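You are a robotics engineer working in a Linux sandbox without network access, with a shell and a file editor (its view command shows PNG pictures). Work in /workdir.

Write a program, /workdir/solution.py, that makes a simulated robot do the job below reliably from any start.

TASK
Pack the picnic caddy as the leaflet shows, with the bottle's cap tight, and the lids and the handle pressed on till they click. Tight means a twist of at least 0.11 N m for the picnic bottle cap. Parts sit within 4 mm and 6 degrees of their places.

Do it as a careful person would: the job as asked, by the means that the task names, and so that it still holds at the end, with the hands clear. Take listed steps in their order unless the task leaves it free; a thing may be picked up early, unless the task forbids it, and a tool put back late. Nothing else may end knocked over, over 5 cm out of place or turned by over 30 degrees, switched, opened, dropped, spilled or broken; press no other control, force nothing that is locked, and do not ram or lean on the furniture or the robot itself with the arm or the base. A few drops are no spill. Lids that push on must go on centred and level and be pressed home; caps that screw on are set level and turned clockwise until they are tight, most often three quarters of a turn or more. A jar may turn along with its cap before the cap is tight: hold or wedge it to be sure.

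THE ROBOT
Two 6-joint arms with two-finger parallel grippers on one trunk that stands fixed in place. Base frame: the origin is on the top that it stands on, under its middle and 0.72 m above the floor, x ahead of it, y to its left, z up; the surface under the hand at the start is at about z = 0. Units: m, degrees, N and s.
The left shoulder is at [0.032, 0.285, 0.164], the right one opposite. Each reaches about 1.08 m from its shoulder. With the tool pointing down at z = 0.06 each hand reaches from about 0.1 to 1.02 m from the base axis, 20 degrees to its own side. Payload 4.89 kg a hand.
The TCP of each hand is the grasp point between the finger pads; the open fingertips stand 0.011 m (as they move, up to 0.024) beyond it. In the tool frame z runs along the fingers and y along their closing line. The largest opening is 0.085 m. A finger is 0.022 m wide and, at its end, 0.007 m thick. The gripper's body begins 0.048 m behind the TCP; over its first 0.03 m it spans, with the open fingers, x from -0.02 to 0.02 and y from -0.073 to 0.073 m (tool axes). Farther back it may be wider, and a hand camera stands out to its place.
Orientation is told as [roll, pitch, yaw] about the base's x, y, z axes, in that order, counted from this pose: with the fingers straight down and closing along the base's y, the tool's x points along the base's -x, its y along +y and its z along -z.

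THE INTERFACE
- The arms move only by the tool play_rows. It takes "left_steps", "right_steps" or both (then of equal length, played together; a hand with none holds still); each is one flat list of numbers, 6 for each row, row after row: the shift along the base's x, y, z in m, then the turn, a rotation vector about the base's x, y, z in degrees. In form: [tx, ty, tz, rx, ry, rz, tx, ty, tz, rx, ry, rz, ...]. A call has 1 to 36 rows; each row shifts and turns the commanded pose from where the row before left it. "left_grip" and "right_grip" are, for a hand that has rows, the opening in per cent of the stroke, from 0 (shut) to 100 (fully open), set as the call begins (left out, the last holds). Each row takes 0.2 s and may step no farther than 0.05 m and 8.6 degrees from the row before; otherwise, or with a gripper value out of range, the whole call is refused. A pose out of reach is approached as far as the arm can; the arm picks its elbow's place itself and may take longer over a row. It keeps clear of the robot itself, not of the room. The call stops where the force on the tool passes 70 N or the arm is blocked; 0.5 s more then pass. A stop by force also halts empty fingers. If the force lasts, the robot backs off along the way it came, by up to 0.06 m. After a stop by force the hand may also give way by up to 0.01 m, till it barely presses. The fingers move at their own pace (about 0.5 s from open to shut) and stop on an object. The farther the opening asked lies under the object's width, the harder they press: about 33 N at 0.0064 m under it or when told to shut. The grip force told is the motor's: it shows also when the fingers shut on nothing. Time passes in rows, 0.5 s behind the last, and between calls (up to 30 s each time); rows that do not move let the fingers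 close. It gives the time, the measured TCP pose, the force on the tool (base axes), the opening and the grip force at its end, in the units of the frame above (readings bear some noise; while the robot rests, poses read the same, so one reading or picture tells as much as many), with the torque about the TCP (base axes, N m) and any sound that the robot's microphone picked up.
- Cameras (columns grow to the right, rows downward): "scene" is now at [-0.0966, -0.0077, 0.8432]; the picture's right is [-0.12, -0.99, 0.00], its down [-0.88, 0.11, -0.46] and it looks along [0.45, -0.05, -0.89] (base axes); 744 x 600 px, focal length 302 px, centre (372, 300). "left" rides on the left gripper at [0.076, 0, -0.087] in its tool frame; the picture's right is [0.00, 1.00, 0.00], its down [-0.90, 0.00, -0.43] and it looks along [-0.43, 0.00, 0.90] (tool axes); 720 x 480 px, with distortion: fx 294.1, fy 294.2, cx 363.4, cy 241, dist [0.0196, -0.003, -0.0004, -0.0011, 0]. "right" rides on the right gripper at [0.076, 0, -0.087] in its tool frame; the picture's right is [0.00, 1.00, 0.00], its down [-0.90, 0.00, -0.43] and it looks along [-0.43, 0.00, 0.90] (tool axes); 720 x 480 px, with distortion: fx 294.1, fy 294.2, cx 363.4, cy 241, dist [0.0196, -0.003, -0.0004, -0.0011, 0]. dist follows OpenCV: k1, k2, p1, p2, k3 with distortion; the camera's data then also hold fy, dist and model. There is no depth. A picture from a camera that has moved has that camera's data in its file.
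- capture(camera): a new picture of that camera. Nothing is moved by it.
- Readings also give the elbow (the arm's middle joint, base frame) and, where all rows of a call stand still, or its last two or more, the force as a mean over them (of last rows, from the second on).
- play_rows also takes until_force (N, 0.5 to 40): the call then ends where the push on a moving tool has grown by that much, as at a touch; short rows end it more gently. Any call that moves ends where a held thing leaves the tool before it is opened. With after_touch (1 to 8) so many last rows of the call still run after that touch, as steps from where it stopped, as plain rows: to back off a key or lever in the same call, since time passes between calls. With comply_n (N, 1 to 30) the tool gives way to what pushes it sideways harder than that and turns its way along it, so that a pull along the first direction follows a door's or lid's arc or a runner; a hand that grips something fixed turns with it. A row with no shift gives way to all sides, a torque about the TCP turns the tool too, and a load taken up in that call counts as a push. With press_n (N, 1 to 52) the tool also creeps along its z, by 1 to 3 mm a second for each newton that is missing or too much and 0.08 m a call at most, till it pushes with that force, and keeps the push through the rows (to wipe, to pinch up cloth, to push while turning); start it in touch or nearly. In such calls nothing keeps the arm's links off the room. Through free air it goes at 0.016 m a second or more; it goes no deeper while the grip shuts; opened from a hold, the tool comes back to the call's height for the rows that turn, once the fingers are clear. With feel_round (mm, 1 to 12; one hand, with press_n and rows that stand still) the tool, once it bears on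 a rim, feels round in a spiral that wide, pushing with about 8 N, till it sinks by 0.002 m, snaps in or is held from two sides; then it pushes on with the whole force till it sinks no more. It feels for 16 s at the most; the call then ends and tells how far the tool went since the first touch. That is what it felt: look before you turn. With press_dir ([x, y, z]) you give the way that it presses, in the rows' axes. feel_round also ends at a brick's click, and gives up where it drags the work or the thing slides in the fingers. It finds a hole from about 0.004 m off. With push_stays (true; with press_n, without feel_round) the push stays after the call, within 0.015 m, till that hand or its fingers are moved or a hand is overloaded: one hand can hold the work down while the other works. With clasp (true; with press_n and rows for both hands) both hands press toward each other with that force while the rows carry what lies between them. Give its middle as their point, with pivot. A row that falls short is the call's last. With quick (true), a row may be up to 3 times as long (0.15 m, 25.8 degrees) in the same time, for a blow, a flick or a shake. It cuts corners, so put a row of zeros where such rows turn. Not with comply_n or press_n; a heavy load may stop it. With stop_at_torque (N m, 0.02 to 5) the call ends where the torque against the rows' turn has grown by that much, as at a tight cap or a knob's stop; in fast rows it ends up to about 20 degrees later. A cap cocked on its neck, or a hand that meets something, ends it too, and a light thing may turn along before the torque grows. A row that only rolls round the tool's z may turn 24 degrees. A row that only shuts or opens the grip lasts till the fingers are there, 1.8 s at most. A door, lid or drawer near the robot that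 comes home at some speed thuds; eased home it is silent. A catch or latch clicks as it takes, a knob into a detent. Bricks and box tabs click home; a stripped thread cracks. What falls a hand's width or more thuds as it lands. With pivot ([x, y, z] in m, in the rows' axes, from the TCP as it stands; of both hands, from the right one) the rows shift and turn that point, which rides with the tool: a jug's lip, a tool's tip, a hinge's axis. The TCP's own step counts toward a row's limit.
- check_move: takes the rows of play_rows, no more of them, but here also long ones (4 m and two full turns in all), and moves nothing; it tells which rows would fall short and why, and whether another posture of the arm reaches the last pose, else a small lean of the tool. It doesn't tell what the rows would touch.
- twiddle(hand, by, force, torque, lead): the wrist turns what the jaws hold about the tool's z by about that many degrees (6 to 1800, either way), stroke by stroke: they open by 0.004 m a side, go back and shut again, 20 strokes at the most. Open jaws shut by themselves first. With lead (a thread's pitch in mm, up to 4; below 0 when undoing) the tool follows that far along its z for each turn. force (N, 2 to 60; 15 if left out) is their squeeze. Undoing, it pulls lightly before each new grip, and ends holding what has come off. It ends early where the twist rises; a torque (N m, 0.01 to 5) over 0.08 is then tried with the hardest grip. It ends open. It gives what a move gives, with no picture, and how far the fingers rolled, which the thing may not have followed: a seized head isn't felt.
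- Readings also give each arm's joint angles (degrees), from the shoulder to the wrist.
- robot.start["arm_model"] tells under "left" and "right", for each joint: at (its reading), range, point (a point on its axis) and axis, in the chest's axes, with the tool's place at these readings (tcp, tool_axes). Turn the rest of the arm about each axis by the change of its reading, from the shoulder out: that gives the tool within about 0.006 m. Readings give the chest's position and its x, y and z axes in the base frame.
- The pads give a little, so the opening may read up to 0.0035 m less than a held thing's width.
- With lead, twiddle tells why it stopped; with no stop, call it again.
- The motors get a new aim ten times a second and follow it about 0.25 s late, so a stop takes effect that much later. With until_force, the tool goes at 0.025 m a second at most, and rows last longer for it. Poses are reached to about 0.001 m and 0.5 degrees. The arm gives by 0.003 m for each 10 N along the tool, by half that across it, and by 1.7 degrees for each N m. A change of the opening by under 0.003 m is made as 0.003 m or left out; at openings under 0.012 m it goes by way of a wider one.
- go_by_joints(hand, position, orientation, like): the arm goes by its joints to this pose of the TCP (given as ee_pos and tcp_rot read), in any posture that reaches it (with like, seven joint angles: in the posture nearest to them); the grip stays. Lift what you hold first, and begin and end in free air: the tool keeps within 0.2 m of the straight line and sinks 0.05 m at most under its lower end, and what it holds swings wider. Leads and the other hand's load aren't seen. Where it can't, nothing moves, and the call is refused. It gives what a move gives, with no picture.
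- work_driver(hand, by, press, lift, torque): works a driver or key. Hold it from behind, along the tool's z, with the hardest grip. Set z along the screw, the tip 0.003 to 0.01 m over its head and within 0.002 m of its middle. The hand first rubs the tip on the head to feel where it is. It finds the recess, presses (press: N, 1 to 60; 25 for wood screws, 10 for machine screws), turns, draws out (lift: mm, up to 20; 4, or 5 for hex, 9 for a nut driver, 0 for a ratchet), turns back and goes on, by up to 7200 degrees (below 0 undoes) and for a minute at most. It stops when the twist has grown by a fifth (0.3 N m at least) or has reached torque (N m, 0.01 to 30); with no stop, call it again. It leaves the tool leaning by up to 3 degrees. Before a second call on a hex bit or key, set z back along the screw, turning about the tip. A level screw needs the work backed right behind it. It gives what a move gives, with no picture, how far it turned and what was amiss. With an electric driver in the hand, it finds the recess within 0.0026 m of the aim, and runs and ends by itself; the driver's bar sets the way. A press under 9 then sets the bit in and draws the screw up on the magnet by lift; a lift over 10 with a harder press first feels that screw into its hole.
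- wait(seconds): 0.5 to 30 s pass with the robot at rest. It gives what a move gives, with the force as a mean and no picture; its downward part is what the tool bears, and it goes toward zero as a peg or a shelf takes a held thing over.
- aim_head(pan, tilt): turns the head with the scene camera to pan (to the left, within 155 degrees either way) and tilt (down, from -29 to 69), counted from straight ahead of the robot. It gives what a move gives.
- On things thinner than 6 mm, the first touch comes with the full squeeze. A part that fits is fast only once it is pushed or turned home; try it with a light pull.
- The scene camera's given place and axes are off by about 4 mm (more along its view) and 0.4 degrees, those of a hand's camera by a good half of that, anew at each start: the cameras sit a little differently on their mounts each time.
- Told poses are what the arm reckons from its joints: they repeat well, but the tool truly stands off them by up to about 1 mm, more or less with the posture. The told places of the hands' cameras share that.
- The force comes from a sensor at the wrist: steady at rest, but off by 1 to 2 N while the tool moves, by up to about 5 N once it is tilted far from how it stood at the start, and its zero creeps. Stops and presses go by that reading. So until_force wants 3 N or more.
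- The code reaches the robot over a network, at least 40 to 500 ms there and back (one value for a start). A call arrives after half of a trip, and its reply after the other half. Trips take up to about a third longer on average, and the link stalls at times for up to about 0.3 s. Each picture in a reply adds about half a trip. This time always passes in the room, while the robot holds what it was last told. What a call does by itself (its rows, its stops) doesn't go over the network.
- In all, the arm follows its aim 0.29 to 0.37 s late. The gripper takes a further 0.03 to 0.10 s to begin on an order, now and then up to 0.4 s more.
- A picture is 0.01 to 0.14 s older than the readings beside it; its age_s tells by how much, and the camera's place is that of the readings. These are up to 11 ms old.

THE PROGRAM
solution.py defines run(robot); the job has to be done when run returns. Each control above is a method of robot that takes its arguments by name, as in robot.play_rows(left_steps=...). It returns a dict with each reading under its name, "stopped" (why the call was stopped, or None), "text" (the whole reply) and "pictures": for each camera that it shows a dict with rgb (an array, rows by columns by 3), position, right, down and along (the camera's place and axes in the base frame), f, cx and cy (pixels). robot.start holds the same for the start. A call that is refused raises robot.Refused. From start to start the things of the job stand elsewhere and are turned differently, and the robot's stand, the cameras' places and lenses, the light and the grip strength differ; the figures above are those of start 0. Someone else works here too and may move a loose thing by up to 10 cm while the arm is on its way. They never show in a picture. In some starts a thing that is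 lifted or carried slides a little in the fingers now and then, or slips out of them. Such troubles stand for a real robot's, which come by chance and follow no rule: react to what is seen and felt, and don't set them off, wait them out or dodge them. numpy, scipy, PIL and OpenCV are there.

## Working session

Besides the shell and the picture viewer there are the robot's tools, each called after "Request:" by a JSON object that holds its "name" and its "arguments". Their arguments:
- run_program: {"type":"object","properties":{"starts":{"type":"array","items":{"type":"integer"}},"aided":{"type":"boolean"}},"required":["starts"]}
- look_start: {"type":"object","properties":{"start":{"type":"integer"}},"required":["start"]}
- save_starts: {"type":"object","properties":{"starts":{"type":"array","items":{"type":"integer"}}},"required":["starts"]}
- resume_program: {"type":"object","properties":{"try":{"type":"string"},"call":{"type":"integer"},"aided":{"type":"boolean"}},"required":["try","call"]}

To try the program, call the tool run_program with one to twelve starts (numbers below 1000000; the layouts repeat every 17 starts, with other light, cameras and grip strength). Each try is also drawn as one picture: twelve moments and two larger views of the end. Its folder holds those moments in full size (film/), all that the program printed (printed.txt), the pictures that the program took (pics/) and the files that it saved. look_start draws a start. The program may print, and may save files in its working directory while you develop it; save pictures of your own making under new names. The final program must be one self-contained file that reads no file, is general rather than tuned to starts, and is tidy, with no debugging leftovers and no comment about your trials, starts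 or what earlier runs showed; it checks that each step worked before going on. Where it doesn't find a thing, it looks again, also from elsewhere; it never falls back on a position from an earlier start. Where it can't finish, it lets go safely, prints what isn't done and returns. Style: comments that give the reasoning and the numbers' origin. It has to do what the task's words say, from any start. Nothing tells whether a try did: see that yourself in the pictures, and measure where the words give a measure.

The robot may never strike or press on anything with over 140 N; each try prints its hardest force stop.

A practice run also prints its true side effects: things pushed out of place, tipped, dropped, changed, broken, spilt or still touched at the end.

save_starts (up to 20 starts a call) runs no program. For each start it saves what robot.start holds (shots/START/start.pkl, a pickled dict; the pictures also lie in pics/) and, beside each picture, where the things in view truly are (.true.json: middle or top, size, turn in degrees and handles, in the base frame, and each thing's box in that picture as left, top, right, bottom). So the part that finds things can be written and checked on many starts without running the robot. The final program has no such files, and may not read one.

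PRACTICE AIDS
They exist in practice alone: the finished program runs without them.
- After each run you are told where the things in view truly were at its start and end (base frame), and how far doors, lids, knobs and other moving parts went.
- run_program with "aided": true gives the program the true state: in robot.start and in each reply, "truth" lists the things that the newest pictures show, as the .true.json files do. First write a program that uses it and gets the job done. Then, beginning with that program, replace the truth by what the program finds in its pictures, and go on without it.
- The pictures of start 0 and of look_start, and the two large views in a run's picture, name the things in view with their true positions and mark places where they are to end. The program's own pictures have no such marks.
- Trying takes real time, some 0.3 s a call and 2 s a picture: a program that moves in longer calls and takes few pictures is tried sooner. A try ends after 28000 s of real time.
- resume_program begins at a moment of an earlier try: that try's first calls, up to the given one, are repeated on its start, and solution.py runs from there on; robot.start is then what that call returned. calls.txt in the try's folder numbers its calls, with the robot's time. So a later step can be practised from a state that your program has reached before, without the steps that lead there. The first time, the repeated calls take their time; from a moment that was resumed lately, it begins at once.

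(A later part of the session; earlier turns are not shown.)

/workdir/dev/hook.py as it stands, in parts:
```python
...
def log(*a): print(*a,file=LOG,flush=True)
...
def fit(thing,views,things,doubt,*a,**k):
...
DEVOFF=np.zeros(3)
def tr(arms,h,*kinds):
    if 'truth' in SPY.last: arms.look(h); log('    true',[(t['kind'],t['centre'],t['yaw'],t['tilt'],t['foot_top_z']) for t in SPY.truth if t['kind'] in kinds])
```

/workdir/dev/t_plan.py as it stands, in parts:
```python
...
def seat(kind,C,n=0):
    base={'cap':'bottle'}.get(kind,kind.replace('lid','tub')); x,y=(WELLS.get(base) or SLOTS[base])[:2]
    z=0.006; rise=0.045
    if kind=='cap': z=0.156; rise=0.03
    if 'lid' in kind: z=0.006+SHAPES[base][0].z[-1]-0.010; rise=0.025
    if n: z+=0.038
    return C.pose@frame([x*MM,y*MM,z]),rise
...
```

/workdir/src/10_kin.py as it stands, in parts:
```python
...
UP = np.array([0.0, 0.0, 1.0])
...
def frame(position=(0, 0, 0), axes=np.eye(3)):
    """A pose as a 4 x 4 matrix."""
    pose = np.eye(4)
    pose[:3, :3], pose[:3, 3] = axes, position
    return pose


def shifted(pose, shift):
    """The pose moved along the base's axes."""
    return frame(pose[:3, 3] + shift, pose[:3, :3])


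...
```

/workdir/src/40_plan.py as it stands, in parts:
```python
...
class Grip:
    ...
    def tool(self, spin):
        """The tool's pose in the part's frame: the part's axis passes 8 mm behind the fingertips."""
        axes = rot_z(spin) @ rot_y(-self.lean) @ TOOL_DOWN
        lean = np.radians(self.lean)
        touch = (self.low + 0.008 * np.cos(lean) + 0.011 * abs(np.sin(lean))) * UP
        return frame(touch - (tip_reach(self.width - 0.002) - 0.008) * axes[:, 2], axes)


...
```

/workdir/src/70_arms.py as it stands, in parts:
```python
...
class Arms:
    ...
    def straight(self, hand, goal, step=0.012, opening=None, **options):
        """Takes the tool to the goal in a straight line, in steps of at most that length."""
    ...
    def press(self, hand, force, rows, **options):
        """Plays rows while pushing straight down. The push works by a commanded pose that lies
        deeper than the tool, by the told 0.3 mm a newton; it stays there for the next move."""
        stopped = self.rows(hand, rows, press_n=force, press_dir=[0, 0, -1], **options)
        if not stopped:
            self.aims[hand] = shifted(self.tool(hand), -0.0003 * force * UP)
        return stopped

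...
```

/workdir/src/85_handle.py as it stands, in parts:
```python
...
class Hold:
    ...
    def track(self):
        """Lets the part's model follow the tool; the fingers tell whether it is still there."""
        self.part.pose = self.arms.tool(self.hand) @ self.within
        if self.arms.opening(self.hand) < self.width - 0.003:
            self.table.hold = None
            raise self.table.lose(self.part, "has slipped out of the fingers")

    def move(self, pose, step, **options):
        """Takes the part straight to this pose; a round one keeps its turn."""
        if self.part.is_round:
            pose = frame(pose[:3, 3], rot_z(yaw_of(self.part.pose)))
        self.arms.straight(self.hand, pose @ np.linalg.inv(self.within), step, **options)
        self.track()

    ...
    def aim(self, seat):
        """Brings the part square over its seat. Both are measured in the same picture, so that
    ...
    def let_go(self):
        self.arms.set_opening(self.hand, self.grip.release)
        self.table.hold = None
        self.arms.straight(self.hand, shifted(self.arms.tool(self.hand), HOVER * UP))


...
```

```bash
cd /workdir && cat src/85_handle.py src/90_job.py; cat dev/hook.py; cat build.py; cat lg lgs; cat dev/show.py
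```

```text
# ======================================================================================
# Taking a part and setting it down
# ======================================================================================
class Seat:
    """Where a part belongs: its pose in the frame of its host, and how deep it goes in or on."""

    def __init__(self, host, local, depth):
        self.host, self.local, self.depth = host, local, depth
        self.rise = depth + 0.055  # from so high the camera sees half of the mouth past the part

    @property
    def pose(self):
        return self.host.pose @ self.local


class Hold:
    """A part in a hand."""

    def __init__(self, table, plan):
        self.table, self.arms = table, table.arms
        self.hand, self.part, self.grip = plan.hand, plan.part, plan.grip
        self.within = np.linalg.inv(self.arms.tool(self.hand)) @ self.part.pose
        self.taken = self.within  # how it sat when it was taken, or after it last slid
        self.width = self.arms.opening(self.hand)

    def track(self):
        """Lets the part's model follow the tool; the fingers tell whether it is still there."""
        self.part.pose = self.arms.tool(self.hand) @ self.within
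        if self.arms.opening(self.hand) < self.width - 0.003:
            self.table.hold = None
            raise self.table.lose(self.part, "has slipped out of the fingers")

    def move(self, pose, step, **options):
        """Takes the part straight to this pose; a round one keeps its turn."""
        if self.part.is_round:
            pose = frame(pose[:3, 3], rot_z(yaw_of(self.part.pose)))
        self.arms.straight(self.hand, pose @ np.linalg.inv(self.within), step, **options)
        self.track()

    def inspect(self, view):
        """Measures how the part sits in the fingers. Mostly that is as it was taken, within the
        doubts of that moment; a wider search is believed only where it fits clearly better."""
        tool = self.arms.tool(self.hand)
        pads = tool @ frame((tip_reach(self.width) - 0.008) * UP)
        self.part.pose = tool @ self.taken
        near = [2.0, 1.0, 0.3, 0.1, 0.2, 0] if self.part.is_round else [2.0, 1.0, 0.3, 1.5, 1.0, 0.3]
        pose, share, _ = fit(self.part, [view], self.table.things, near, (6, 4, 2, 1.5), pads)
        wide = np.maximum(near, [4, 0, 4, 0, 5, 0])
        slid, slid_share, _ = fit(self.part, [view], self.table.things, wide, (14, 9, 6, 4, 2, 1.5), pads)
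        if slid_share > share + 0.15:
            pose = slid
            self.taken = np.linalg.inv(tool) @ pose
        self.part.pose, self.within = pose, np.linalg.inv(tool) @ pose

    def carry(self, seat):
        """Carries the part to over its seat, with the wrist turned to where there is most room."""
        spins = np.arange(0, 360, 10) if self.part.is_round else [0]
        tools = np.array([seat.pose @ frame(axes=rot_z(spin)) @ np.linalg.inv(self.within) for spin in spins])
        others = [thing for thing in self.table.things if thing is not self.part]
        strain = pose_strain(self.hand, others, self.arms.capsules(self.hand), tools,
                             [(0, self.grip.release), (seat.rise, self.grip.width)])
        joints = solve_joints(self.hand, [shifted(tool, seat.rise * UP) for tool in tools])[0]
        costs = smoothed(strain) + abs(joints - self.arms.joints(self.hand)).max(1) / 900
        if not any(self.table.go(self.hand, joints[i]) for i in np.argsort(costs)[:5] if np.isfinite(costs[i])):
            raise Setback(f"there is no way to carry the {self.part.kind} to its place")

    def aim(self, seat):
        """Brings the part square over its seat. Both are measured in the same picture, so that
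        what the camera and the arm are off by drops out. Two looks in a row have to agree."""
        for look in range(5):
            view, before = self.arms.look(self.hand), self.part.pose - seat.pose
            self.inspect(view)
            if look == 0 and seat.host is not self.table.caddy:
                self.table.see_again(view, seat.host)
            else:
                self.table.see_caddy(view)
            if look and np.linalg.norm((self.part.pose - seat.pose - before)[:2, 3]) < 0.0015:
                return
            self.move(shifted(seat.pose, (seat.depth + 0.015) * UP), 0.006)
        raise Setback(f"the {self.part.kind} and its place do not keep still")

    def lower(self, seat):
        """Lowers the part until it bears, and tells whether it has gone in."""
        self.move(shifted(seat.pose, (seat.depth + 0.006) * UP + DEVOFF), 0.003)
        self.move(shifted(seat.pose, -0.008 * UP + DEVOFF), 0.002, until_force=4)
        log('   short',(self.part.pose - seat.pose)[:3, 3]*1000); tr(self.arms,self.hand,self.part.kind,seat.host.kind)
        if (self.part.pose - seat.pose)[2, 3] > 0.4 * seat.depth:
            self.arms.press(self.hand, 10, np.zeros((3, 6)), feel_round=3)
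            self.track()
            log('   short',(self.part.pose - seat.pose)[:3, 3]*1000); tr(self.arms,self.hand,self.part.kind,seat.host.kind)
        return (self.part.pose - seat.pose)[2, 3] < 0.4 * seat.depth

    def let_go(self):
        self.arms.set_opening(self.hand, self.grip.release)
        self.table.hold = None
        self.arms.straight(self.hand, shifted(self.arms.tool(self.hand), HOVER * UP))


def come_over(table, plans, rise):
    """Carries out the best of the plans that has paths as far as just over its part, and gives it
    with the tool's pose at the part set right by what the camera shows from there."""
    arms, joints = table.arms, {hand: table.arms.joints(hand) for hand in HANDS}
    plan = next((plan for plan in plans[:20] if find_paths(plan, table.things, joints, rise)), None)
    if plan is None:
        return None
    part, hand = plan.part, plan.hand
    log('   plan', hand, 'lean', plan.grip.lean, 'cost', round(plan.cost, 2))
    arms.follow(table.sweep(OTHER[hand]), plan.park)
    arms.set_opening(hand, STROKE)
    arms.follow(table.sweep(hand), plan.approach)
    tool_on_part = np.linalg.inv(part.pose) @ plan.pick
    for look in range(5):  # two looks in a row have to agree, since someone may be moving the part
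        before = part.middle
        table.see_again(arms.look(hand), part)
        plan.pick = part.pose @ tool_on_part
        if look and np.linalg.norm(part.middle - before) < 0.0015:
            return plan
        arms.straight(hand, shifted(plan.pick, (HOVER - 0.015) * UP), 0.008)
    raise Setback(f"the {part.kind} does not keep still")


def close_on(table, plan):
    """Goes down from over the part and grips it."""
    arms, hand, grip = table.arms, plan.hand, plan.grip
    if arms.straight(hand, plan.pick, 0.005, grip.approach, until_force=6):
        raise table.lose(plan.part, "is not as it seemed: the fingers met something")
    arms.set_opening(hand, max(grip.width - 0.008, 0))  # 6.4 mm under the width gives the full squeeze
    if not -0.0035 < arms.opening(hand) - grip.width < 0.002:
        raise table.lose(plan.part, "was not between the fingers")
    return Hold(table, plan)


def take(table, parts, seat):
    """Takes whichever of the parts is easiest to bring to the seat, if any can be."""
    plans = [plan for part in parts for plan in transfer_plans(table.things, part, seat.pose, seat.rise)]
    plan = come_over(table, sorted(plans, key=lambda plan: plan.cost), seat.rise)
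    if plan is not None:
        table.hold = close_on(table, plan)
        table.arms.straight(plan.hand, shifted(table.arms.tool(plan.hand), HOVER * UP), 0.008)
        table.hold.track()
    return table.hold


# ======================================================================================
# The job
# ======================================================================================
def seat_for(table, kind):
    packed = {part.kind: part for part in table.packed}
    if kind == "cap":
        return Seat(packed["bottle"], frame(0.154 * UP), 0.012)
    if kind in LIDS:
        tub = packed[kind.replace("lid", "tub")]
        return Seat(tub, frame((tub.height - 0.006) * UP), 0.006)
    if kind in packed:
        return Seat(packed[kind], frame(0.037 * UP), 0.031)
    x, y = (WELLS.get(kind) or SLOTS[kind])[:2]
    return Seat(table.caddy, frame([x * MM, y * MM, WELL_FLOOR]), CADDY_TOP - WELL_FLOOR)


def pack(table, kind):
    """Puts a part of this kind in its place."""
    seat = seat_for(table, kind)
    hold = table.hold or take(table, [part for part in table.loose if part.kind == kind], seat)
    if hold is None:
        raise Setback(f"there is no way to take the {kind}")
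    hold.carry(seat)
    hold.aim(seat)
    if not hold.lower(seat):
        raise Setback(f"the {kind} does not go into its place")
    part = hold.part
    if kind in LIDS or kind == "handle":
        for f in (10,20,30,40,50):
            table.arms.press(hold.hand,f,np.zeros((6,6))); hold.track(); log('   short',(part.pose - seat.pose)[:3, 3]*1000); tr(table.arms,hold.hand,kind)
            if 'heard' in table.arms.readings: break
    hold.let_go()
    table.loose.remove(part)
    part.pose = frame(seat.pose[:3, 3], rot_z(yaw_of(part.pose)))
    table.packed[part] = np.linalg.inv(table.caddy.pose) @ part.pose
    table.see_again(table.arms.look(hold.hand), part)
    return part


def free_rolls(table, hand, part):
    """The range of the last joint, round its present angle, over which the hand has room."""
    now = table.arms.joints(hand)
    rolls = np.arange(JOINT_LOW[5] + 6, JOINT_HIGH[5] - 5, 5.0)
    others = [thing for thing in table.things if thing is not part]
    sweep = Sweep(hand, others, table.arms.capsules(hand), table.arms.opening(hand))
    blocked = rolls[sweep.slack([np.r_[now[:5], roll] for roll in rolls]).min(1) < 0.004]
    return max([rolls[0], *(blocked[blocked < now[5]] + 5)]), min([rolls[-1], *(blocked[blocked > now[5]] - 5)])


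def tighten(table, cap):
    arms = table.arms
    plan = come_over(table, transfer_plans(table.things, cap, cap.pose, HOVER, GRIPS["cap"][3:4]), HOVER)
    if plan is None:
        raise Setback("there is no way to reach the cap")
    hand, grip = plan.hand, plan.grip
    close_on(table, plan)
    for stroke in range(8):
        low, high = free_rolls(table, hand, cap)
        while arms.joints(hand)[5] < high - 10:
            count = int(min((high - arms.joints(hand)[5]) / 6, 35))
            stopped = arms.press(hand, 20, [[0, 0, 0, 0, 0, -6]] * count + [[0] * 6], stop_at_torque=0.17)
            if stopped:
                tr(arms,hand,'cap','bottle')
                arms.set_opening(hand, grip.release)
                arms.straight(hand, shifted(arms.tool(hand), HOVER * UP))
                table.packed[cap] = shifted(table.packed[cap], -0.006 * UP)
                table.see_again(arms.look(hand), cap)
                return
        tool = arms.tool(hand)
        arms.set_opening(hand, grip.release)
        arms.straight(hand, shifted(tool, 0.003 * UP))
        back = arms.joints(hand)[5] - low
        count = int(back / 20) + 1
        arms.rows(hand, [[0, 0, 0, 0, 0, back / count]] * count + [[0] * 6])
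        arms.straight(hand, tool @ frame(axes=rot_z(-back)))
        arms.set_opening(hand, grip.width - 0.008)


def recover(table):
    arms = table.arms
    for hand in HANDS:
        if table.hold is None or table.hold.hand != hand:
            arms.set_opening(hand, min(arms.opening(hand) + 0.012, STROKE))
        if arms.tool(hand)[2, 3] < 0.25:
            arms.straight(hand, shifted(arms.tool(hand), HOVER * UP))
    if table.hold:
        table.hold.track()
    table.find_lost()


def insist(table, step, *arguments):
    for attempt in range(3):
        try:
            if attempt:
                recover(table)
            return step(table, *arguments)
        except Setback as setback:
            print(f"Setback: {setback}."); log('SETBACK',setback)
    raise Setback("gave up")


def run(robot):
    table = Table(Arms(robot))
    k0 = load_state(table) if RESUME else table.first_survey() or 0
    for k, kind in enumerate(PARTS):
        if k<k0: continue
        dump_state(table,k); log('==',kind); SPY.tag=kind
        part = insist(table, pack, kind)
        if kind == "cap":
            insist(table, tighten, part)
    dump_state(table,13)
    for hand in HANDS:
        table.park(hand)
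import pickle,time,re
KIND={'picnic caddy':'caddy','small picnic tub':'small tub','medium picnic tub':'medium tub','large picnic tub':'large tub','picnic bottle':'bottle','picnic beaker':'beaker','picnic fork':'fork','picnic spoon':'spoon','small tub lid':'small lid','medium tub lid':'medium lid','large tub lid':'large lid','picnic bottle cap':'cap','caddy handle':'handle','leaflet':'leaflet','picnic gift box':'gift box'}
np.set_printoptions(precision=2,suppress=True,linewidth=200)
LOG=open('log.txt','w'); SHOTS=[]; T0=time.time()
def log(*a): print(*a,file=LOG,flush=True)
class Spy:
    def __init__(s,r): s.r=r; s.start=r.start; s.Refused=r.Refused; s.n=RESUME['n'] if RESUME else 0; s.last=r.start; s.truth=[]; s.tag=''
    def __getattr__(s,name):
        def f(**a):
            s.n+=1; r=getattr(s.r,name)(**a)
            if name=='capture':
                c=a['camera']; p=dict(r['pictures'][c]); p['rgb']=cv2.imencode('.png',p['rgb'])[1]
                s.truth=[dict(t,kind=KIND.get(t['name'])) for t in r.get('truth') or []]
                SHOTS.append(dict(cam=c,tag=s.tag,pic=p,state={k:v for k,v in s.last.items() if k not in('pictures','text','truth','arm_model')},truth=s.truth,n=s.n))
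                log(f'#{s.n} capture {c} shot{len(SHOTS)-1}')
            elif name!='check_move':
                s.last=r; h=a.get('hand') or ('left' if 'left_steps' in a else 'right')
                o={k:(round(v,3) if isinstance(v,float) else v) for k,v in a.items() if 'steps' not in k and k!='hand'}
                extra={k:v for k,v in r.items() if k not in s.start and k not in('truth','taken') and 'mean' not in k and 'joints allow' not in k}
                log(f"#{s.n} t={r['time_s']:.0f} {name[:5]} {h[0]} n={len(a.get(h+'_steps',[]))//6} {o or ''} p={np.array(r[h+'_ee_pos'])*1000} F={np.array(r[h+'_force'])} T={np.array(r[h+'_ft_torque'])} w={r[h+'_grip_width']*1000:.1f}/{r[h+'_finger_force']:.0f}",'STOP '+r['stopped'][:60] if r['stopped'] else '',{k:v for k,v in extra.items() if 'stopped' not in k} or '',np.array(r[h+'_mean force']) if h+'_mean force' in r and 'press_n' in a else '')
                for l in r['text'].split('\n'):
                    if not re.match(r'(time_s|left_|right_|chest|head pan|truth|\w+ joints allow)',l) and l.strip() and len(l)<400 and not l.startswith('stopped') and l.split(':')[0] not in extra: log('     |',l)
            return r
        return f
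_fit=fit
def fit(thing,views,things,doubt,*a,**k):
    r=_fit(thing,views,things,doubt,*a,**k)
    if len(views)==1 or k.get('calibrate'):
        B=k.get('basis') if k.get('basis') is not None else (a[1] if len(a)>1 else thing.pose)
        m=apply(r[0],thing.height/2*UP); d=(m-thing.middle)@B[:3,:3]*1000
        rv=Rotation.from_matrix(r[0][:3,:3]@thing.pose[:3,:3].T).as_rotvec(degrees=True)@B[:3,:3]
        tr=[(m-np.array(t['centre']))*1000 for t in SPY.truth if t['kind']==thing.kind]
        if r[2]: log(f'     fit {thing.kind} d={d} r={rv} share={r[1]:.2f} n={r[2]}',f'err={min(tr,key=np.linalg.norm).round(1)}' if tr else '')
        if len(views)==1: SHOTS[-1].setdefault('fits',[]).append(dict(kind=thing.kind,before=thing.pose,after=r[0],doubt=doubt,basis=B,share=r[1],n=r[2])); SHOTS[-1]['seat']=views[0].camera.seat; SHOTS[-1]['things']=[(t.kind,t.pose) for t in things]
    return r
_run=run
def run(robot):
    global SPY
    SPY=Spy(robot)
    try: _run(SPY)
    finally:
        pickle.dump(dict(shots=SHOTS,truth=[]),open('data.pkl','wb')); print(f'calls {SPY.n} shots {len(SHOTS)} sim {SPY.last["time_s"]:.0f}s real {time.time()-T0:.0f}s')

def dump_state(table,k):
    T=table.things
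    pickle.dump(dict(loose=[(t.kind,t.pose) for t in table.loose],packed=[(t.kind,t.pose,s) for t,s in table.packed.items()],fixtures=[(t.kind,t.pose) for t in table.fixtures],
      seats={h:c.seat for h,c in table.arms.cameras.items()},greys={h:c.greys for h,c in table.arms.cameras.items()},n=SPY.n,k=k),open(f'state{k}.pkl','wb'))
    log(f'== step {k} call {SPY.n}')
def load_state(table):
    R=RESUME
    if 'things' in R: R=dict(R,loose=[t for t in R['things'] if t[0] not in('rack','wall')],fixtures=[t for t in R['things'] if t[0] in('rack','wall')],packed=[],k=0)
    table.loose=[Thing(*t) for t in R['loose']]; table.fixtures=[Thing(*t) for t in R['fixtures']]; table.packed={Thing(k,p):s for k,p,s in R['packed']}
    for h,c in table.arms.cameras.items(): c.seat=R['seats'][h]; c.greys=R['greys'][h]
    return R['k']

DEVOFF=np.zeros(3)
def tr(arms,h,*kinds):
    if 'truth' in SPY.last: arms.look(h); log('    true',[(t['kind'],t['centre'],t['yaw'],t['tilt'],t['foot_top_z']) for t in SPY.truth if t['kind'] in kinds])
import glob,sys,pickle,base64
s=''.join(open(f).read() for f in sorted(glob.glob('/workdir/src/*.py')))
a=sys.argv[1:]; st=[f for f in a if f.endswith('.pkl')]
if a:
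    if st:
        b=open(st[0],'rb').read(); print('call',pickle.loads(b)['n']); s+=f'\nimport pickle,base64\nRESUME=pickle.loads(base64.b64decode({base64.b64encode(b)!r}))\n'
    else: s+='\nRESUME=None\n'
for f in a:
    if f not in st: s+='\n\n'+open('/workdir/dev/'+f).read()
open('/workdir/solution.py','w').write(s); compile(s,'solution.py','exec'); print(len(s.split('\n')),'lines')
#!/bin/bash
# lg [run] : compact log
d=$(ls -d runs/${1:-*}* | tail -1); sed 's/  */ /g; s/\[ /[/g; s/ \]/]/g; s/play_ //; s/'"'"'//g' $d/log.txt | cut -c1-${W:-220}
#!/bin/bash
W=${W:-200} ./lg $1 | grep -v "capture\| off " | sed 's/ T=\[[^]]*\]//; s/press_dir: \[0, 0, -1\],*//; s/STOP stopped in//; s/(\(right\|left\) hand): the force on the tool change//' | awk '/^#/ && !/until_force: 4|press_n| row |sound/ {next} {print}'
# show.py run idx[:fit] ... : crops round the fitted thing with outline before(cyan)/after(magenta)
from vis import *
def crop_fit(s,k=None,sc=3,w=480,h=480,plain=False,at=None):
    cams={x:Camera() for x in HANDS}
    if 'seat' in s: cams[s['cam']].seat=s['seat']
    v=mkview(s,cams); F=s.get('fits',[]); T=[Thing(f['kind'],f['after']) for f in (F if k is None else [F[i] for i in k])]
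    allT=T+[Thing(kk,p) for kk,p in s.get('things',[]) if kk not in [t.kind for t in T]]
    c=(T[0].middle if at is None else apply(T[0].pose,at*UP)) if T else apply(tool_of(s['state'],s['cam']),[0,0,0.06])
    return overlay(v,allT,sc,(c,w,h),only=[Thing('wall',np.eye(4))] if plain or not T else T,mask=False)
if __name__=='__main__':
    d=load(glob.glob('/workdir/runs/'+sys.argv[1]+'*')[0])['shots']
    if len(sys.argv)==2: print([(i,s['tag'],len(s.get('fits',[]))) for i,s in enumerate(d)])
    else:
        ims=[]
        for a in sys.argv[2:]:
            i,*k=a.split(':'); ims.append(crop_fit(d[int(i)],[int(x) for x in k[0].split(',')] if k and k[0] else None,plain=len(k)>1))
        sheet(ims,min(len(ims),3),'/tmp/a.png')
```

```bash
cd /workdir; ls; ls runs dev
```

```text
build.py
dev
lg
lgs
mont.py
pics
runs
shots
solution.py
src
start0
dev:
base0.py
col.py
collect0.py
data.py
exp1.py
exp2.py
exp3.py
hook.py
kin.py
layouts.py
leaf.py
lib.py
look.py
meas0.py
meas1.py
run_close.py
run_servo.py
run_survey.py
show.py
t_dbg.py
t_false.py
t_find.py
t_flat.py
t_plan.py
vis.py

runs:
002_start13
003_start0
004_start0
004_start12
005_start1
005_start2
005_start3
005_start4
005_start5
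005_start6
005_start7
005_start8
005_start9
006_start10
006_start11
006_start13
006_start14
006_start15
006_start16
006_start17
006_start29
007_start1
008_start10
009_start12
009_start15
010_start15
011_start15
012_start15
013_start15
014_start15
015_start15
```

```bash
cd /workdir && ./lg 015 | head -70; python dev/show.py 015; cat dev/vis.py dev/lib.py dev/data.py; ls runs/015_start15
```

```text
== step 4 call 135
== spoon
 plan right lean 0 cost 0.74
#136 t=298 r n=2 {right_grip: 100.0} p=[203.7 -100.3 164.2] F=[-0.3 0.1 -0.2] T=[-0.02 -0.05 -0.03] w=84.8/0 
 off [0. 0. -0.1]
#137 t=306 r n=36 p=[280.8 -320.2 219.5] F=[-0.5 0.7 -0.1] T=[-0.1 -0.07 -0.01] w=84.8/0 
#138 t=309 r n=9 p=[273.4 -353.5 190.6] F=[-0.3 0.1 0.5] T=[-0.01 -0.03 -0.02] w=84.8/0 
 off [-0.22 -0.03 0.38]
#139 capture right shot0
 fit spoon d=[-0.01 0.46 -0.03] r=[-1.59 -0. 0.49] share=0.59 n=65 err=[-0.8 -0.1 0.4]
#140 t=310 r n=3 p=[275.7 -353.7 175.2] F=[-0.4 -0.1 0.] T=[0. -0.06 -0.02] w=84.8/0 
 off [-0.1 -0.18 -0.08]
#141 capture right shot1
 fit spoon d=[-0. -0.04 -0.] r=[-0. -0. 0.24] share=0.57 n=65 err=[-0.8 -0.1 0.4]
#142 t=313 r n=9 {until_force: 6, right_grip: 32.941} p=[275.7 -353.5 134.9] F=[-0.4 0. 0.1] T=[0.01 -0.05 0.] w=28.1/0 
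 off [-0.05 0.02 -0.38]
#143 t=314 r n=2 {right_grip: 0.0} p=[275.9 -353.5 134.9] F=[0.7 0. 0.1] T=[0.02 -0.13 0.01] w=5.6/38 
 off [0.17 0.01 -0.19]
#144 t=317 r n=8 p=[276.1 -353.5 190.3] F=[-0.7 0.1 -0.4] T=[-0.01 -0.1 -0.04] w=5.6/39 
 off [0.2 0. 0.4]
#145 t=325 r n=36 p=[260.5 -197.3 273.5] F=[-0.7 0.1 -0.4] T=[-0.02 -0.12 -0.01] w=5.6/39 
#146 t=328 r n=10 p=[235.3 -151. 221.1] F=[-0.7 0.2 -0.2] T=[-0.03 -0.1 -0.02] w=5.6/39 
 off [0.02 0.11 0.22]
#147 capture right shot2
 fit spoon d=[0.37 0.45 0.01] r=[-0.34 -0.02 0.] share=0.70 n=36 err=[0.3 -0.6 3.6]
 fit spoon d=[-4.74 0.38 -3.21] r=[-0.34 -1.22 0.] share=0.86 n=34 err=[-2.9 3.4 6.8]
 fit caddy d=[-0.29 0.04 -0.06] r=[0. 0. -0.01] share=0.96 n=185 err=[-1.1 -0.9 -0.2]
#148 t=330 r n=9 p=[237.6 -153.7 178.2] F=[-0.7 0.2 -0.1] T=[-0.02 -0.09 -0.02] w=5.6/39 
 off [-0.1 0.31 0.5]
#149 capture right shot3
 fit spoon d=[-0.1 0.2 0.] r=[-0.09 0.05 0.] share=0.84 n=34 err=[-3.9 4. 6.8]
 fit spoon d=[-0.58 0.19 0.07] r=[-0.07 -0.78 0.] share=0.85 n=34 err=[-4.2 4.4 6.7]
 fit caddy d=[0.18 0.01 -0.11] r=[0. 0. 0.01] share=0.94 n=167 err=[-1.2 -0.8 -0.3]
#150 t=332 r n=5 p=[237.6 -154.5 169.2] F=[-0.8 0.2 1.2] T=[-0.02 -0.09 -0.02] w=5.6/39 
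 off [-0.16 -0.57 0.61]
#151 t=334 r n=24 {until_force: 4} p=[237.6 -154.4 169.2] F=[-0.8 0.2 0.5] T=[-0.03 -0.14 -0.01] w=5.6/38 STOP stopped in row 2 (right hand): the force on the tool changed 
 short [-0.39 -0.72 36.61]
#152 capture right shot4
 true [(caddy, [0.289, -0.135, 0.018], 130.0, 0, [0.0, 0.036]), (spoon, [0.239, -0.156, 0.104], 130.0, 2, [0.036, 0.173])]
#153 t=351 r n=3 {press_n: 10, press_dir: [0, 0, -1], feel_round: 3} p=[238.8 -156.6 169.2] F=[-0.2 1.9 7.9] T=[0.16 -0.17 0.] w=5.6/39 {the right tool went since the first touch: [0.0005, -0.0023, -0.0001]} [-1.09 0.08 
 short [1.24 -1.99 36.63]
#154 capture right shot5
 true [(caddy, [0.289, -0.135, 0.018], 130.0, 0, [0.0, 0.036]), (spoon, [0.24, -0.157, 0.104], 129.0, 2, [0.036, 0.173])]
SETBACK the spoon does not go into its place
#155 t=352 l n=2 {left_grip: 100.0} p=[292.9 363. 699.6] F=[-0.4 0. -0.3] T=[-0.01 -0.09 -0.03] w=85.1/0 
 off [-0.1 0. 0.]
#156 t=354 r n=6 p=[237. -157.3 224.2] F=[-0.7 0.1 -0.4] T=[0. -0.09 -0.04] w=5.6/39 
 off [-1.5 -0.5 0.]
#157 t=356 r n=4 p=[236.9 -154. 217.3] F=[-0.5 0. 0.1] T=[0.01 -0.07 -0.01] w=5.6/39 
 off [-0.86 -0.07 -0.29]
#158 capture right shot6
 fit spoon d=[0.25 -0.38 0.] r=[0.34 0.06 0.] share=0.86 n=33 err=[-2.7 3.5 5.9]
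 fit spoon d=[2.36 -0.37 0.71] r=[0.35 2.33 -0.] share=0.85 n=34 err=[-1.4 1.9 5.3]
 fit caddy d=[0.09 -0.33 -0.18] r=[0. 0. 0.02] share=0.95 n=187 err=[-1. -0.5 -0.5]
#159 t=359 r n=8 p=[237.6 -153.5 177.5] F=[-0.6 0.1 0.7] T=[0. -0.09 -0.01] w=5.6/39 
 off [-0.04 0.01 0.09]
#160 capture right shot7
 fit spoon d=[-0.97 0.1 -0.02] r=[0. -0.06 0.] share=0.85 n=34 err=[-3.7 4.2 6.1]
 fit spoon d=[-1.64 0.1 -0.59] r=[0.02 -2.02 0.] share=0.85 n=34 err=[-4.2 4.7 6.6]
 fit caddy d=[-0.07 0.15 0.09] r=[0. 0. -0.03] share=0.93 n=171 err=[-1. -0.6 -0.4]
#161 t=360 r n=2 p=[238.5 -154.6 177.7] F=[-0.5 0.1 0.3] T=[-0.02 -0.07 -0.02] w=5.6/39 
 off [0.13 -0.22 0.19]
#162 capture right shot8
 fit spoon d=[0.03 0.06 -0.] r=[-0.02 -0.01 0.] share=0.85 n=34 err=[-3.2 3.4 6.3]
 fit spoon d=[0.18 0.06 0.88] r=[0. -1.83 0.] share=0.85 n=34 err=[-3. 3.2 5.4]
 fit caddy d=[0.18 0.01 0.12] r=[0. 0. 0.01] share=0.94 n=162 err=[-1.2 -0.5 -0.3]
#163 t=362 r n=5 p=[238.4 -153.7 169.] F=[-0.5 0.1 2.9] T=[0.01 -0.1 -0.01] w=5.6/38 
 off [0.81 -0.14 0.38]
#164 t=363 r n=24 {until_force: 4} p=[238.7 -152.9 169.] F=[-0.6 0.2 0.8] T=[-0.01 -0.09 -0.01] w=5.6/38 STOP stopped in row 3 (right hand): the force on the tool changed 
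 short [0.6 -0.83 36.36]
[(0, 'spoon', 1), (1, 'spoon', 1), (2, 'spoon', 3), (3, 'spoon', 3), (4, 'spoon', 0), (5, 'spoon', 0), (6, 'spoon', 3), (7, 'spoon', 3), (8, 'spoon', 3), (9, 'spoon', 0), (10, 'spoon', 0), (11, 'spoon', 3), (12, 'spoon', 3), (13, 'spoon', 0), (14, 'spoon', 0)]
from lib import *
def tool_of(st,h): return frame(st[h+'_ee_pos'],Rotation.from_euler('xyz',st[h+'_tcp_rot'],degrees=True).as_matrix()@TOOL_DOWN)
def mkview(s,cams):
    st=s['state']; h=s['cam']; q={a:np.delete(st[a+'_joint angles'],2) for a in HANDS}
    v=View(cams[h],s['pic'],tool_of(st,h),st[h+'_grip_width'],POST+arm_capsules(OTHER[h],q[OTHER[h]])+arm_capsules(h,q[h])[:4]); v.hand=h; v.raw=s['pic']['rgb']; return v
def survey_views(i):
    cams={h:Camera() for h in HANDS}
    return [mkview(s,cams) for s in load(RUNS[i])['shots'] if s['tag']=='survey' and s['cam']!='scene']
def overlay(v,things,sc=2,crop=None,only=None,mask=True):
    im=np.clip(v.rgb*130,0,255).astype(np.uint8)
    if mask: im[v.free_depth<5]=im[v.free_depth<5]*0.7+[0,0,50]
    im=cv2.resize(im,None,fx=sc,fy=sc,interpolation=cv2.INTER_CUBIC)
    for t in (only or things):
        if t.kind not in COLOUR_OF: continue
        P,px,n,seen=(a[0] for a in drawn(v,t.kind,t.pose[None]))
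        if seen.sum(): seen[seen]=~hidden(apply(t.pose,P[seen]),v.pose[:3,3],things)
        for p,m in zip(px[seen],n[seen]):
            a=(p+0.5)*sc-0.5; cv2.line(im,(a*16).astype(int),((a+4*m)*16).astype(int),(255,0,255),1,cv2.LINE_AA,4)
    if crop is not None:
        c,w,h=crop; p=(v.project(np.array(c))[0]*sc).astype(int); x=np.clip(p[0]-w//2,0,im.shape[1]-w); y=np.clip(p[1]-h//2,0,im.shape[0]-h); im=im[y:y+h,x:x+w]
    return im
if __name__=='__main__':
    i=int(sys.argv[1]); V=survey_views(i); T=true_things(truth(i)); C=[t for t in T if t.kind=='caddy'][0]
    for h in HANDS:
        t0=time.time(); P,s,n=fit(C,[v for v in V if v.hand==h],T,[10,10,0,0,0,3],(8,4,2,1.5),calibrate=True); print(h,P[:3,3],yaw_of(P),s,n,time.time()-t0)
    for t in T:
        if t.kind in COLOUR_OF:
            t0=time.time(); P,s,n=fit(t,V,T,[5,5,0,0,0,3]); r=rough_scores(t.kind,P[None],V,1.5,1)[0]
            print(f'{t.kind:12s}',(P[:3,3]-t.pose[:3,3])*1000,f'{wrap(yaw_of(P)-yaw_of(t.pose)):.1f} share {s:.2f} n {n} rough {r:.2f} t {time.time()-t0:.2f}'); t.pose=P
    sheet([overlay(V[k],T) for k in (1,4)],1,'/tmp/a.png')
import sys,glob,time; sys.path.insert(0,'/workdir/dev')
for _f in sorted(glob.glob('/workdir/src/*.py')): exec(compile(open(_f).read(),_f,'exec'))
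from data import *
from layouts import RUNS,KIND,truth
import pickle
np.set_printoptions(precision=3,suppress=True,linewidth=170)
def true_things(T):
    out=[]
    for t in T:
        k={'box':'gift box'}.get(t['kind'],t['kind']); c=np.array(t['centre'])
        R=rot_z(t['yaw'])
        if t['tilt']>45: R=rot_z(t['yaw']-90)@rot_y(90)
        th=Thing(k,frame(c,R)); th.pose=frame(c-R[:,2]*th.height/2,R); out.append(th)
        if k in FLAT: out.append(Thing('rack',frame(c*[1,1,0],R)))
    return out
import pickle,cv2,numpy as np,glob
def load(path):
    d=pickle.load(open(path+'/data.pkl','rb'))
    for s in d['shots']: s['pic']['rgb']=cv2.imdecode(s['pic']['rgb'],1)
    return d
def sheet(ims,cols,out,scale=1):
    H=max(i.shape[0] for i in ims); W=max(i.shape[1] for i in ims)
    ims=[cv2.copyMakeBorder(i if i.ndim==3 else cv2.cvtColor(i,cv2.COLOR_GRAY2RGB),0,H-i.shape[0],0,W-i.shape[1],0) for i in ims]
    while len(ims)%cols: ims.append(ims[0]*0)
    m=np.vstack([np.hstack(ims[i:i+cols]) for i in range(0,len(ims),cols)])
    if scale!=1: m=cv2.resize(m,None,fx=scale,fy=scale,interpolation=cv2.INTER_AREA if scale<1 else cv2.INTER_CUBIC)
    cv2.imwrite(out,m[:,:,::-1])
calls.txt
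data.pkl
film
film.png
log.txt
pics
printed.txt
solution.py
state4.pkl
```

View /workdir/start0/pics/000_scene.png

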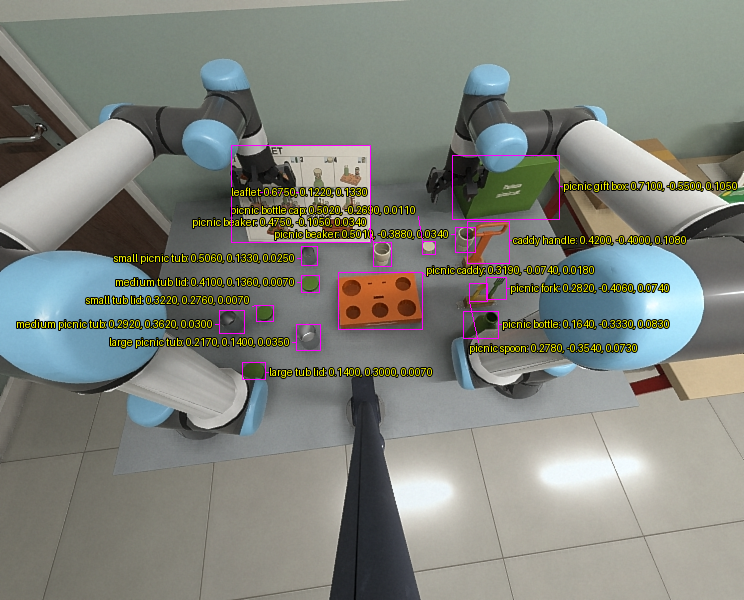

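```bash
cd /workdir && python - <<'E'
import re
p='src/85_handle.py'; s=open(p).read()
old=s[s.index("        pose, share, _ = fit(self.part, [view], self.table.things, near, (6, 4, 2, 1.5), pads)"):s.index("        self.part.pose, self.within = pose, np.linalg.inv(tool) @ pose")]
new='''        pose, share, _ = fit(self.part, [view], self.table.things, near, (6, 4, 2, 1.5), pads)
        if self.part.is_round:  # a flat part is seen edge on, which does not tell how far it has slid
            wide = np.maximum(near, [4, 0, 4, 0, 5, 0])
            slid, slid_share, _ = fit(self.part, [view], self.table.things, wide, (14, 9, 6, 4, 2, 1.5), pads)
            if slid_share > share + 0.15:
                pose = slid
                self.taken = np.linalg.inv(tool) @ pose
'''
s=s.replace(old,new)
old=s[s.index("    def lower(self, seat):"):s.index("    def let_go(self):")]
new='''    def short(self, seat):
        return (self.part.pose - seat.pose)[2, 3]

    def lower(self, seat):
        """Lowers the part until it bears, and tells whether it has gone in."""
        for attempt in range(3):
            self.move(shifted(seat.pose, (seat.depth + 0.006) * UP + DEVOFF), 0.003, until_force=8)
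            self.move(shifted(seat.pose, -0.008 * UP + DEVOFF), 0.002, until_force=4)
            log('   short',(self.part.pose - seat.pose)[:3, 3]*1000); tr(self.arms,self.hand,self.part.kind,seat.host.kind)
            if self.short(seat) < 0.4 * seat.depth:
                return True
            if self.short(seat) > seat.depth - 0.002:
                # Its foot stands on the rim, which tells how far it has slid down in the fingers.
                slide = frame(self.arms.tool(self.hand)[2, :3] * (seat.depth - self.short(seat)))
                self.taken, self.within = slide @ self.taken, slide @ self.within
            if attempt:
                self.arms.press(self.hand, 10, np.zeros((3, 6)), feel_round=3)
                self.track()
                log('   short',(self.part.pose - seat.pose)[:3, 3]*1000); tr(self.arms,self.hand,self.part.kind,seat.host.kind)
                if self.short(seat) < 0.4 * seat.depth:
                    return True
            self.arms.straight(self.hand, shifted(self.arms.tool(self.hand), 0.01 * UP), 0.004)
            self.track()
            self.aim(seat)
        return False

'''
s=s.replace(old,new)
open(p,'w').write(s)
E
python build.py hook.py runs/014_start15/state4.pkl
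```

```text
call 135
1633 lines
```

Request:
{"name": "resume_program", "arguments": {"try": "014_start15", "call": 135, "aided": true}}

```text
start 15: the program crashed; ended at 743 s after 221 calls; force stops 0; side effects: none; picture: runs/016_start15/film.png
truly, at the start (base frame, m): picnic caddy middle [0.289, -0.136, 0.018], turned 130.0 degrees; small picnic tub middle [0.539, 0.343, 0.025], turned -175.0 degrees; medium picnic tub middle [0.401, 0.171, 0.03], turned 78.0 degrees; large picnic tub middle [0.328, 0.285, 0.035], turned 73.0 degrees; picnic bottle middle [0.506, -0.055, 0.083], turned 129.0 degrees; picnic beaker middle [0.509, -0.165, 0.034], turned -69.0 degrees; picnic beaker middle [0.42, 0.071, 0.034], turned -176.0 degrees; picnic fork middle [0.282, -0.406, 0.074], turned -90.0 degrees; picnic spoon middle [0.278, -0.354, 0.073], turned -90.0 degrees; small tub lid middle [0.243, 0.208, 0.007], turned 174.0 degrees; medium tub lid middle [0.177, 0.095, 0.007], turned -136.0 degrees; large tub lid middle [0.234, 0.442, 0.007], turned 142.0 degrees; picnic bottle cap middle [0.35, -0.497, 0.011], turned -112.0 degrees; caddy handle middle [0.42, -0.4, 0.108], turned -90.0 degrees; leaflet middle [0.685, 0.234, 0.133], turned -89.0 degrees; picnic gift box middle [0.71, -0.55, 0.105], turned -86.0 degrees
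truly, at the end (base frame, m): picnic caddy middle [0.288, -0.132, 0.018], turned 130.0 degrees; small picnic tub middle [0.372, -0.165, 0.031], turned 88.0 degrees; medium picnic tub middle [0.321, -0.106, 0.036], turned 97.0 degrees; large picnic tub middle [0.27, -0.042, 0.041], turned 84.0 degrees; picnic bottle middle [0.311, -0.22, 0.089], turned 142.0 degrees; picnic beaker middle [0.205, -0.097, 0.04], turned -39.0 degrees; picnic beaker middle [0.206, -0.097, 0.077], turned -176.0 degrees; picnic fork middle [0.266, -0.18, 0.075], turned 130.0 degrees; picnic spoon middle [0.238, -0.147, 0.074], turned 130.0 degrees; small tub lid middle [0.372, -0.165, 0.053], turned 174.0 degrees; medium tub lid middle [0.321, -0.106, 0.063], turned -56.0 degrees; large tub lid middle [0.234, 0.442, 0.007], turned 142.0 degrees; picnic bottle cap middle [0.311, -0.22, 0.165], turned -129.0 degrees; caddy handle middle [0.42, -0.4, 0.108], turned -90.0 degrees
Setback: the large tub is not where it was.
Setback: the large lid is not as it seemed: the fingers met something.
Setback: the large lid is not as it seemed: the fingers met something.
Setback: the large lid is not as it seemed: the fingers met something.
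calls 356 shots 73 sim 743s real 382s
Traceback (most recent call last):
  File "solution.py", line 1614, in run
    try: _run(SPY)
         ~~~~^^^^^
  File "solution.py", line 1564, in run
    part = insist(table, pack, kind)
  File "solution.py", line 1555, in insist
    raise Setback("gave up")
<run_path>.Setback: gave up
```

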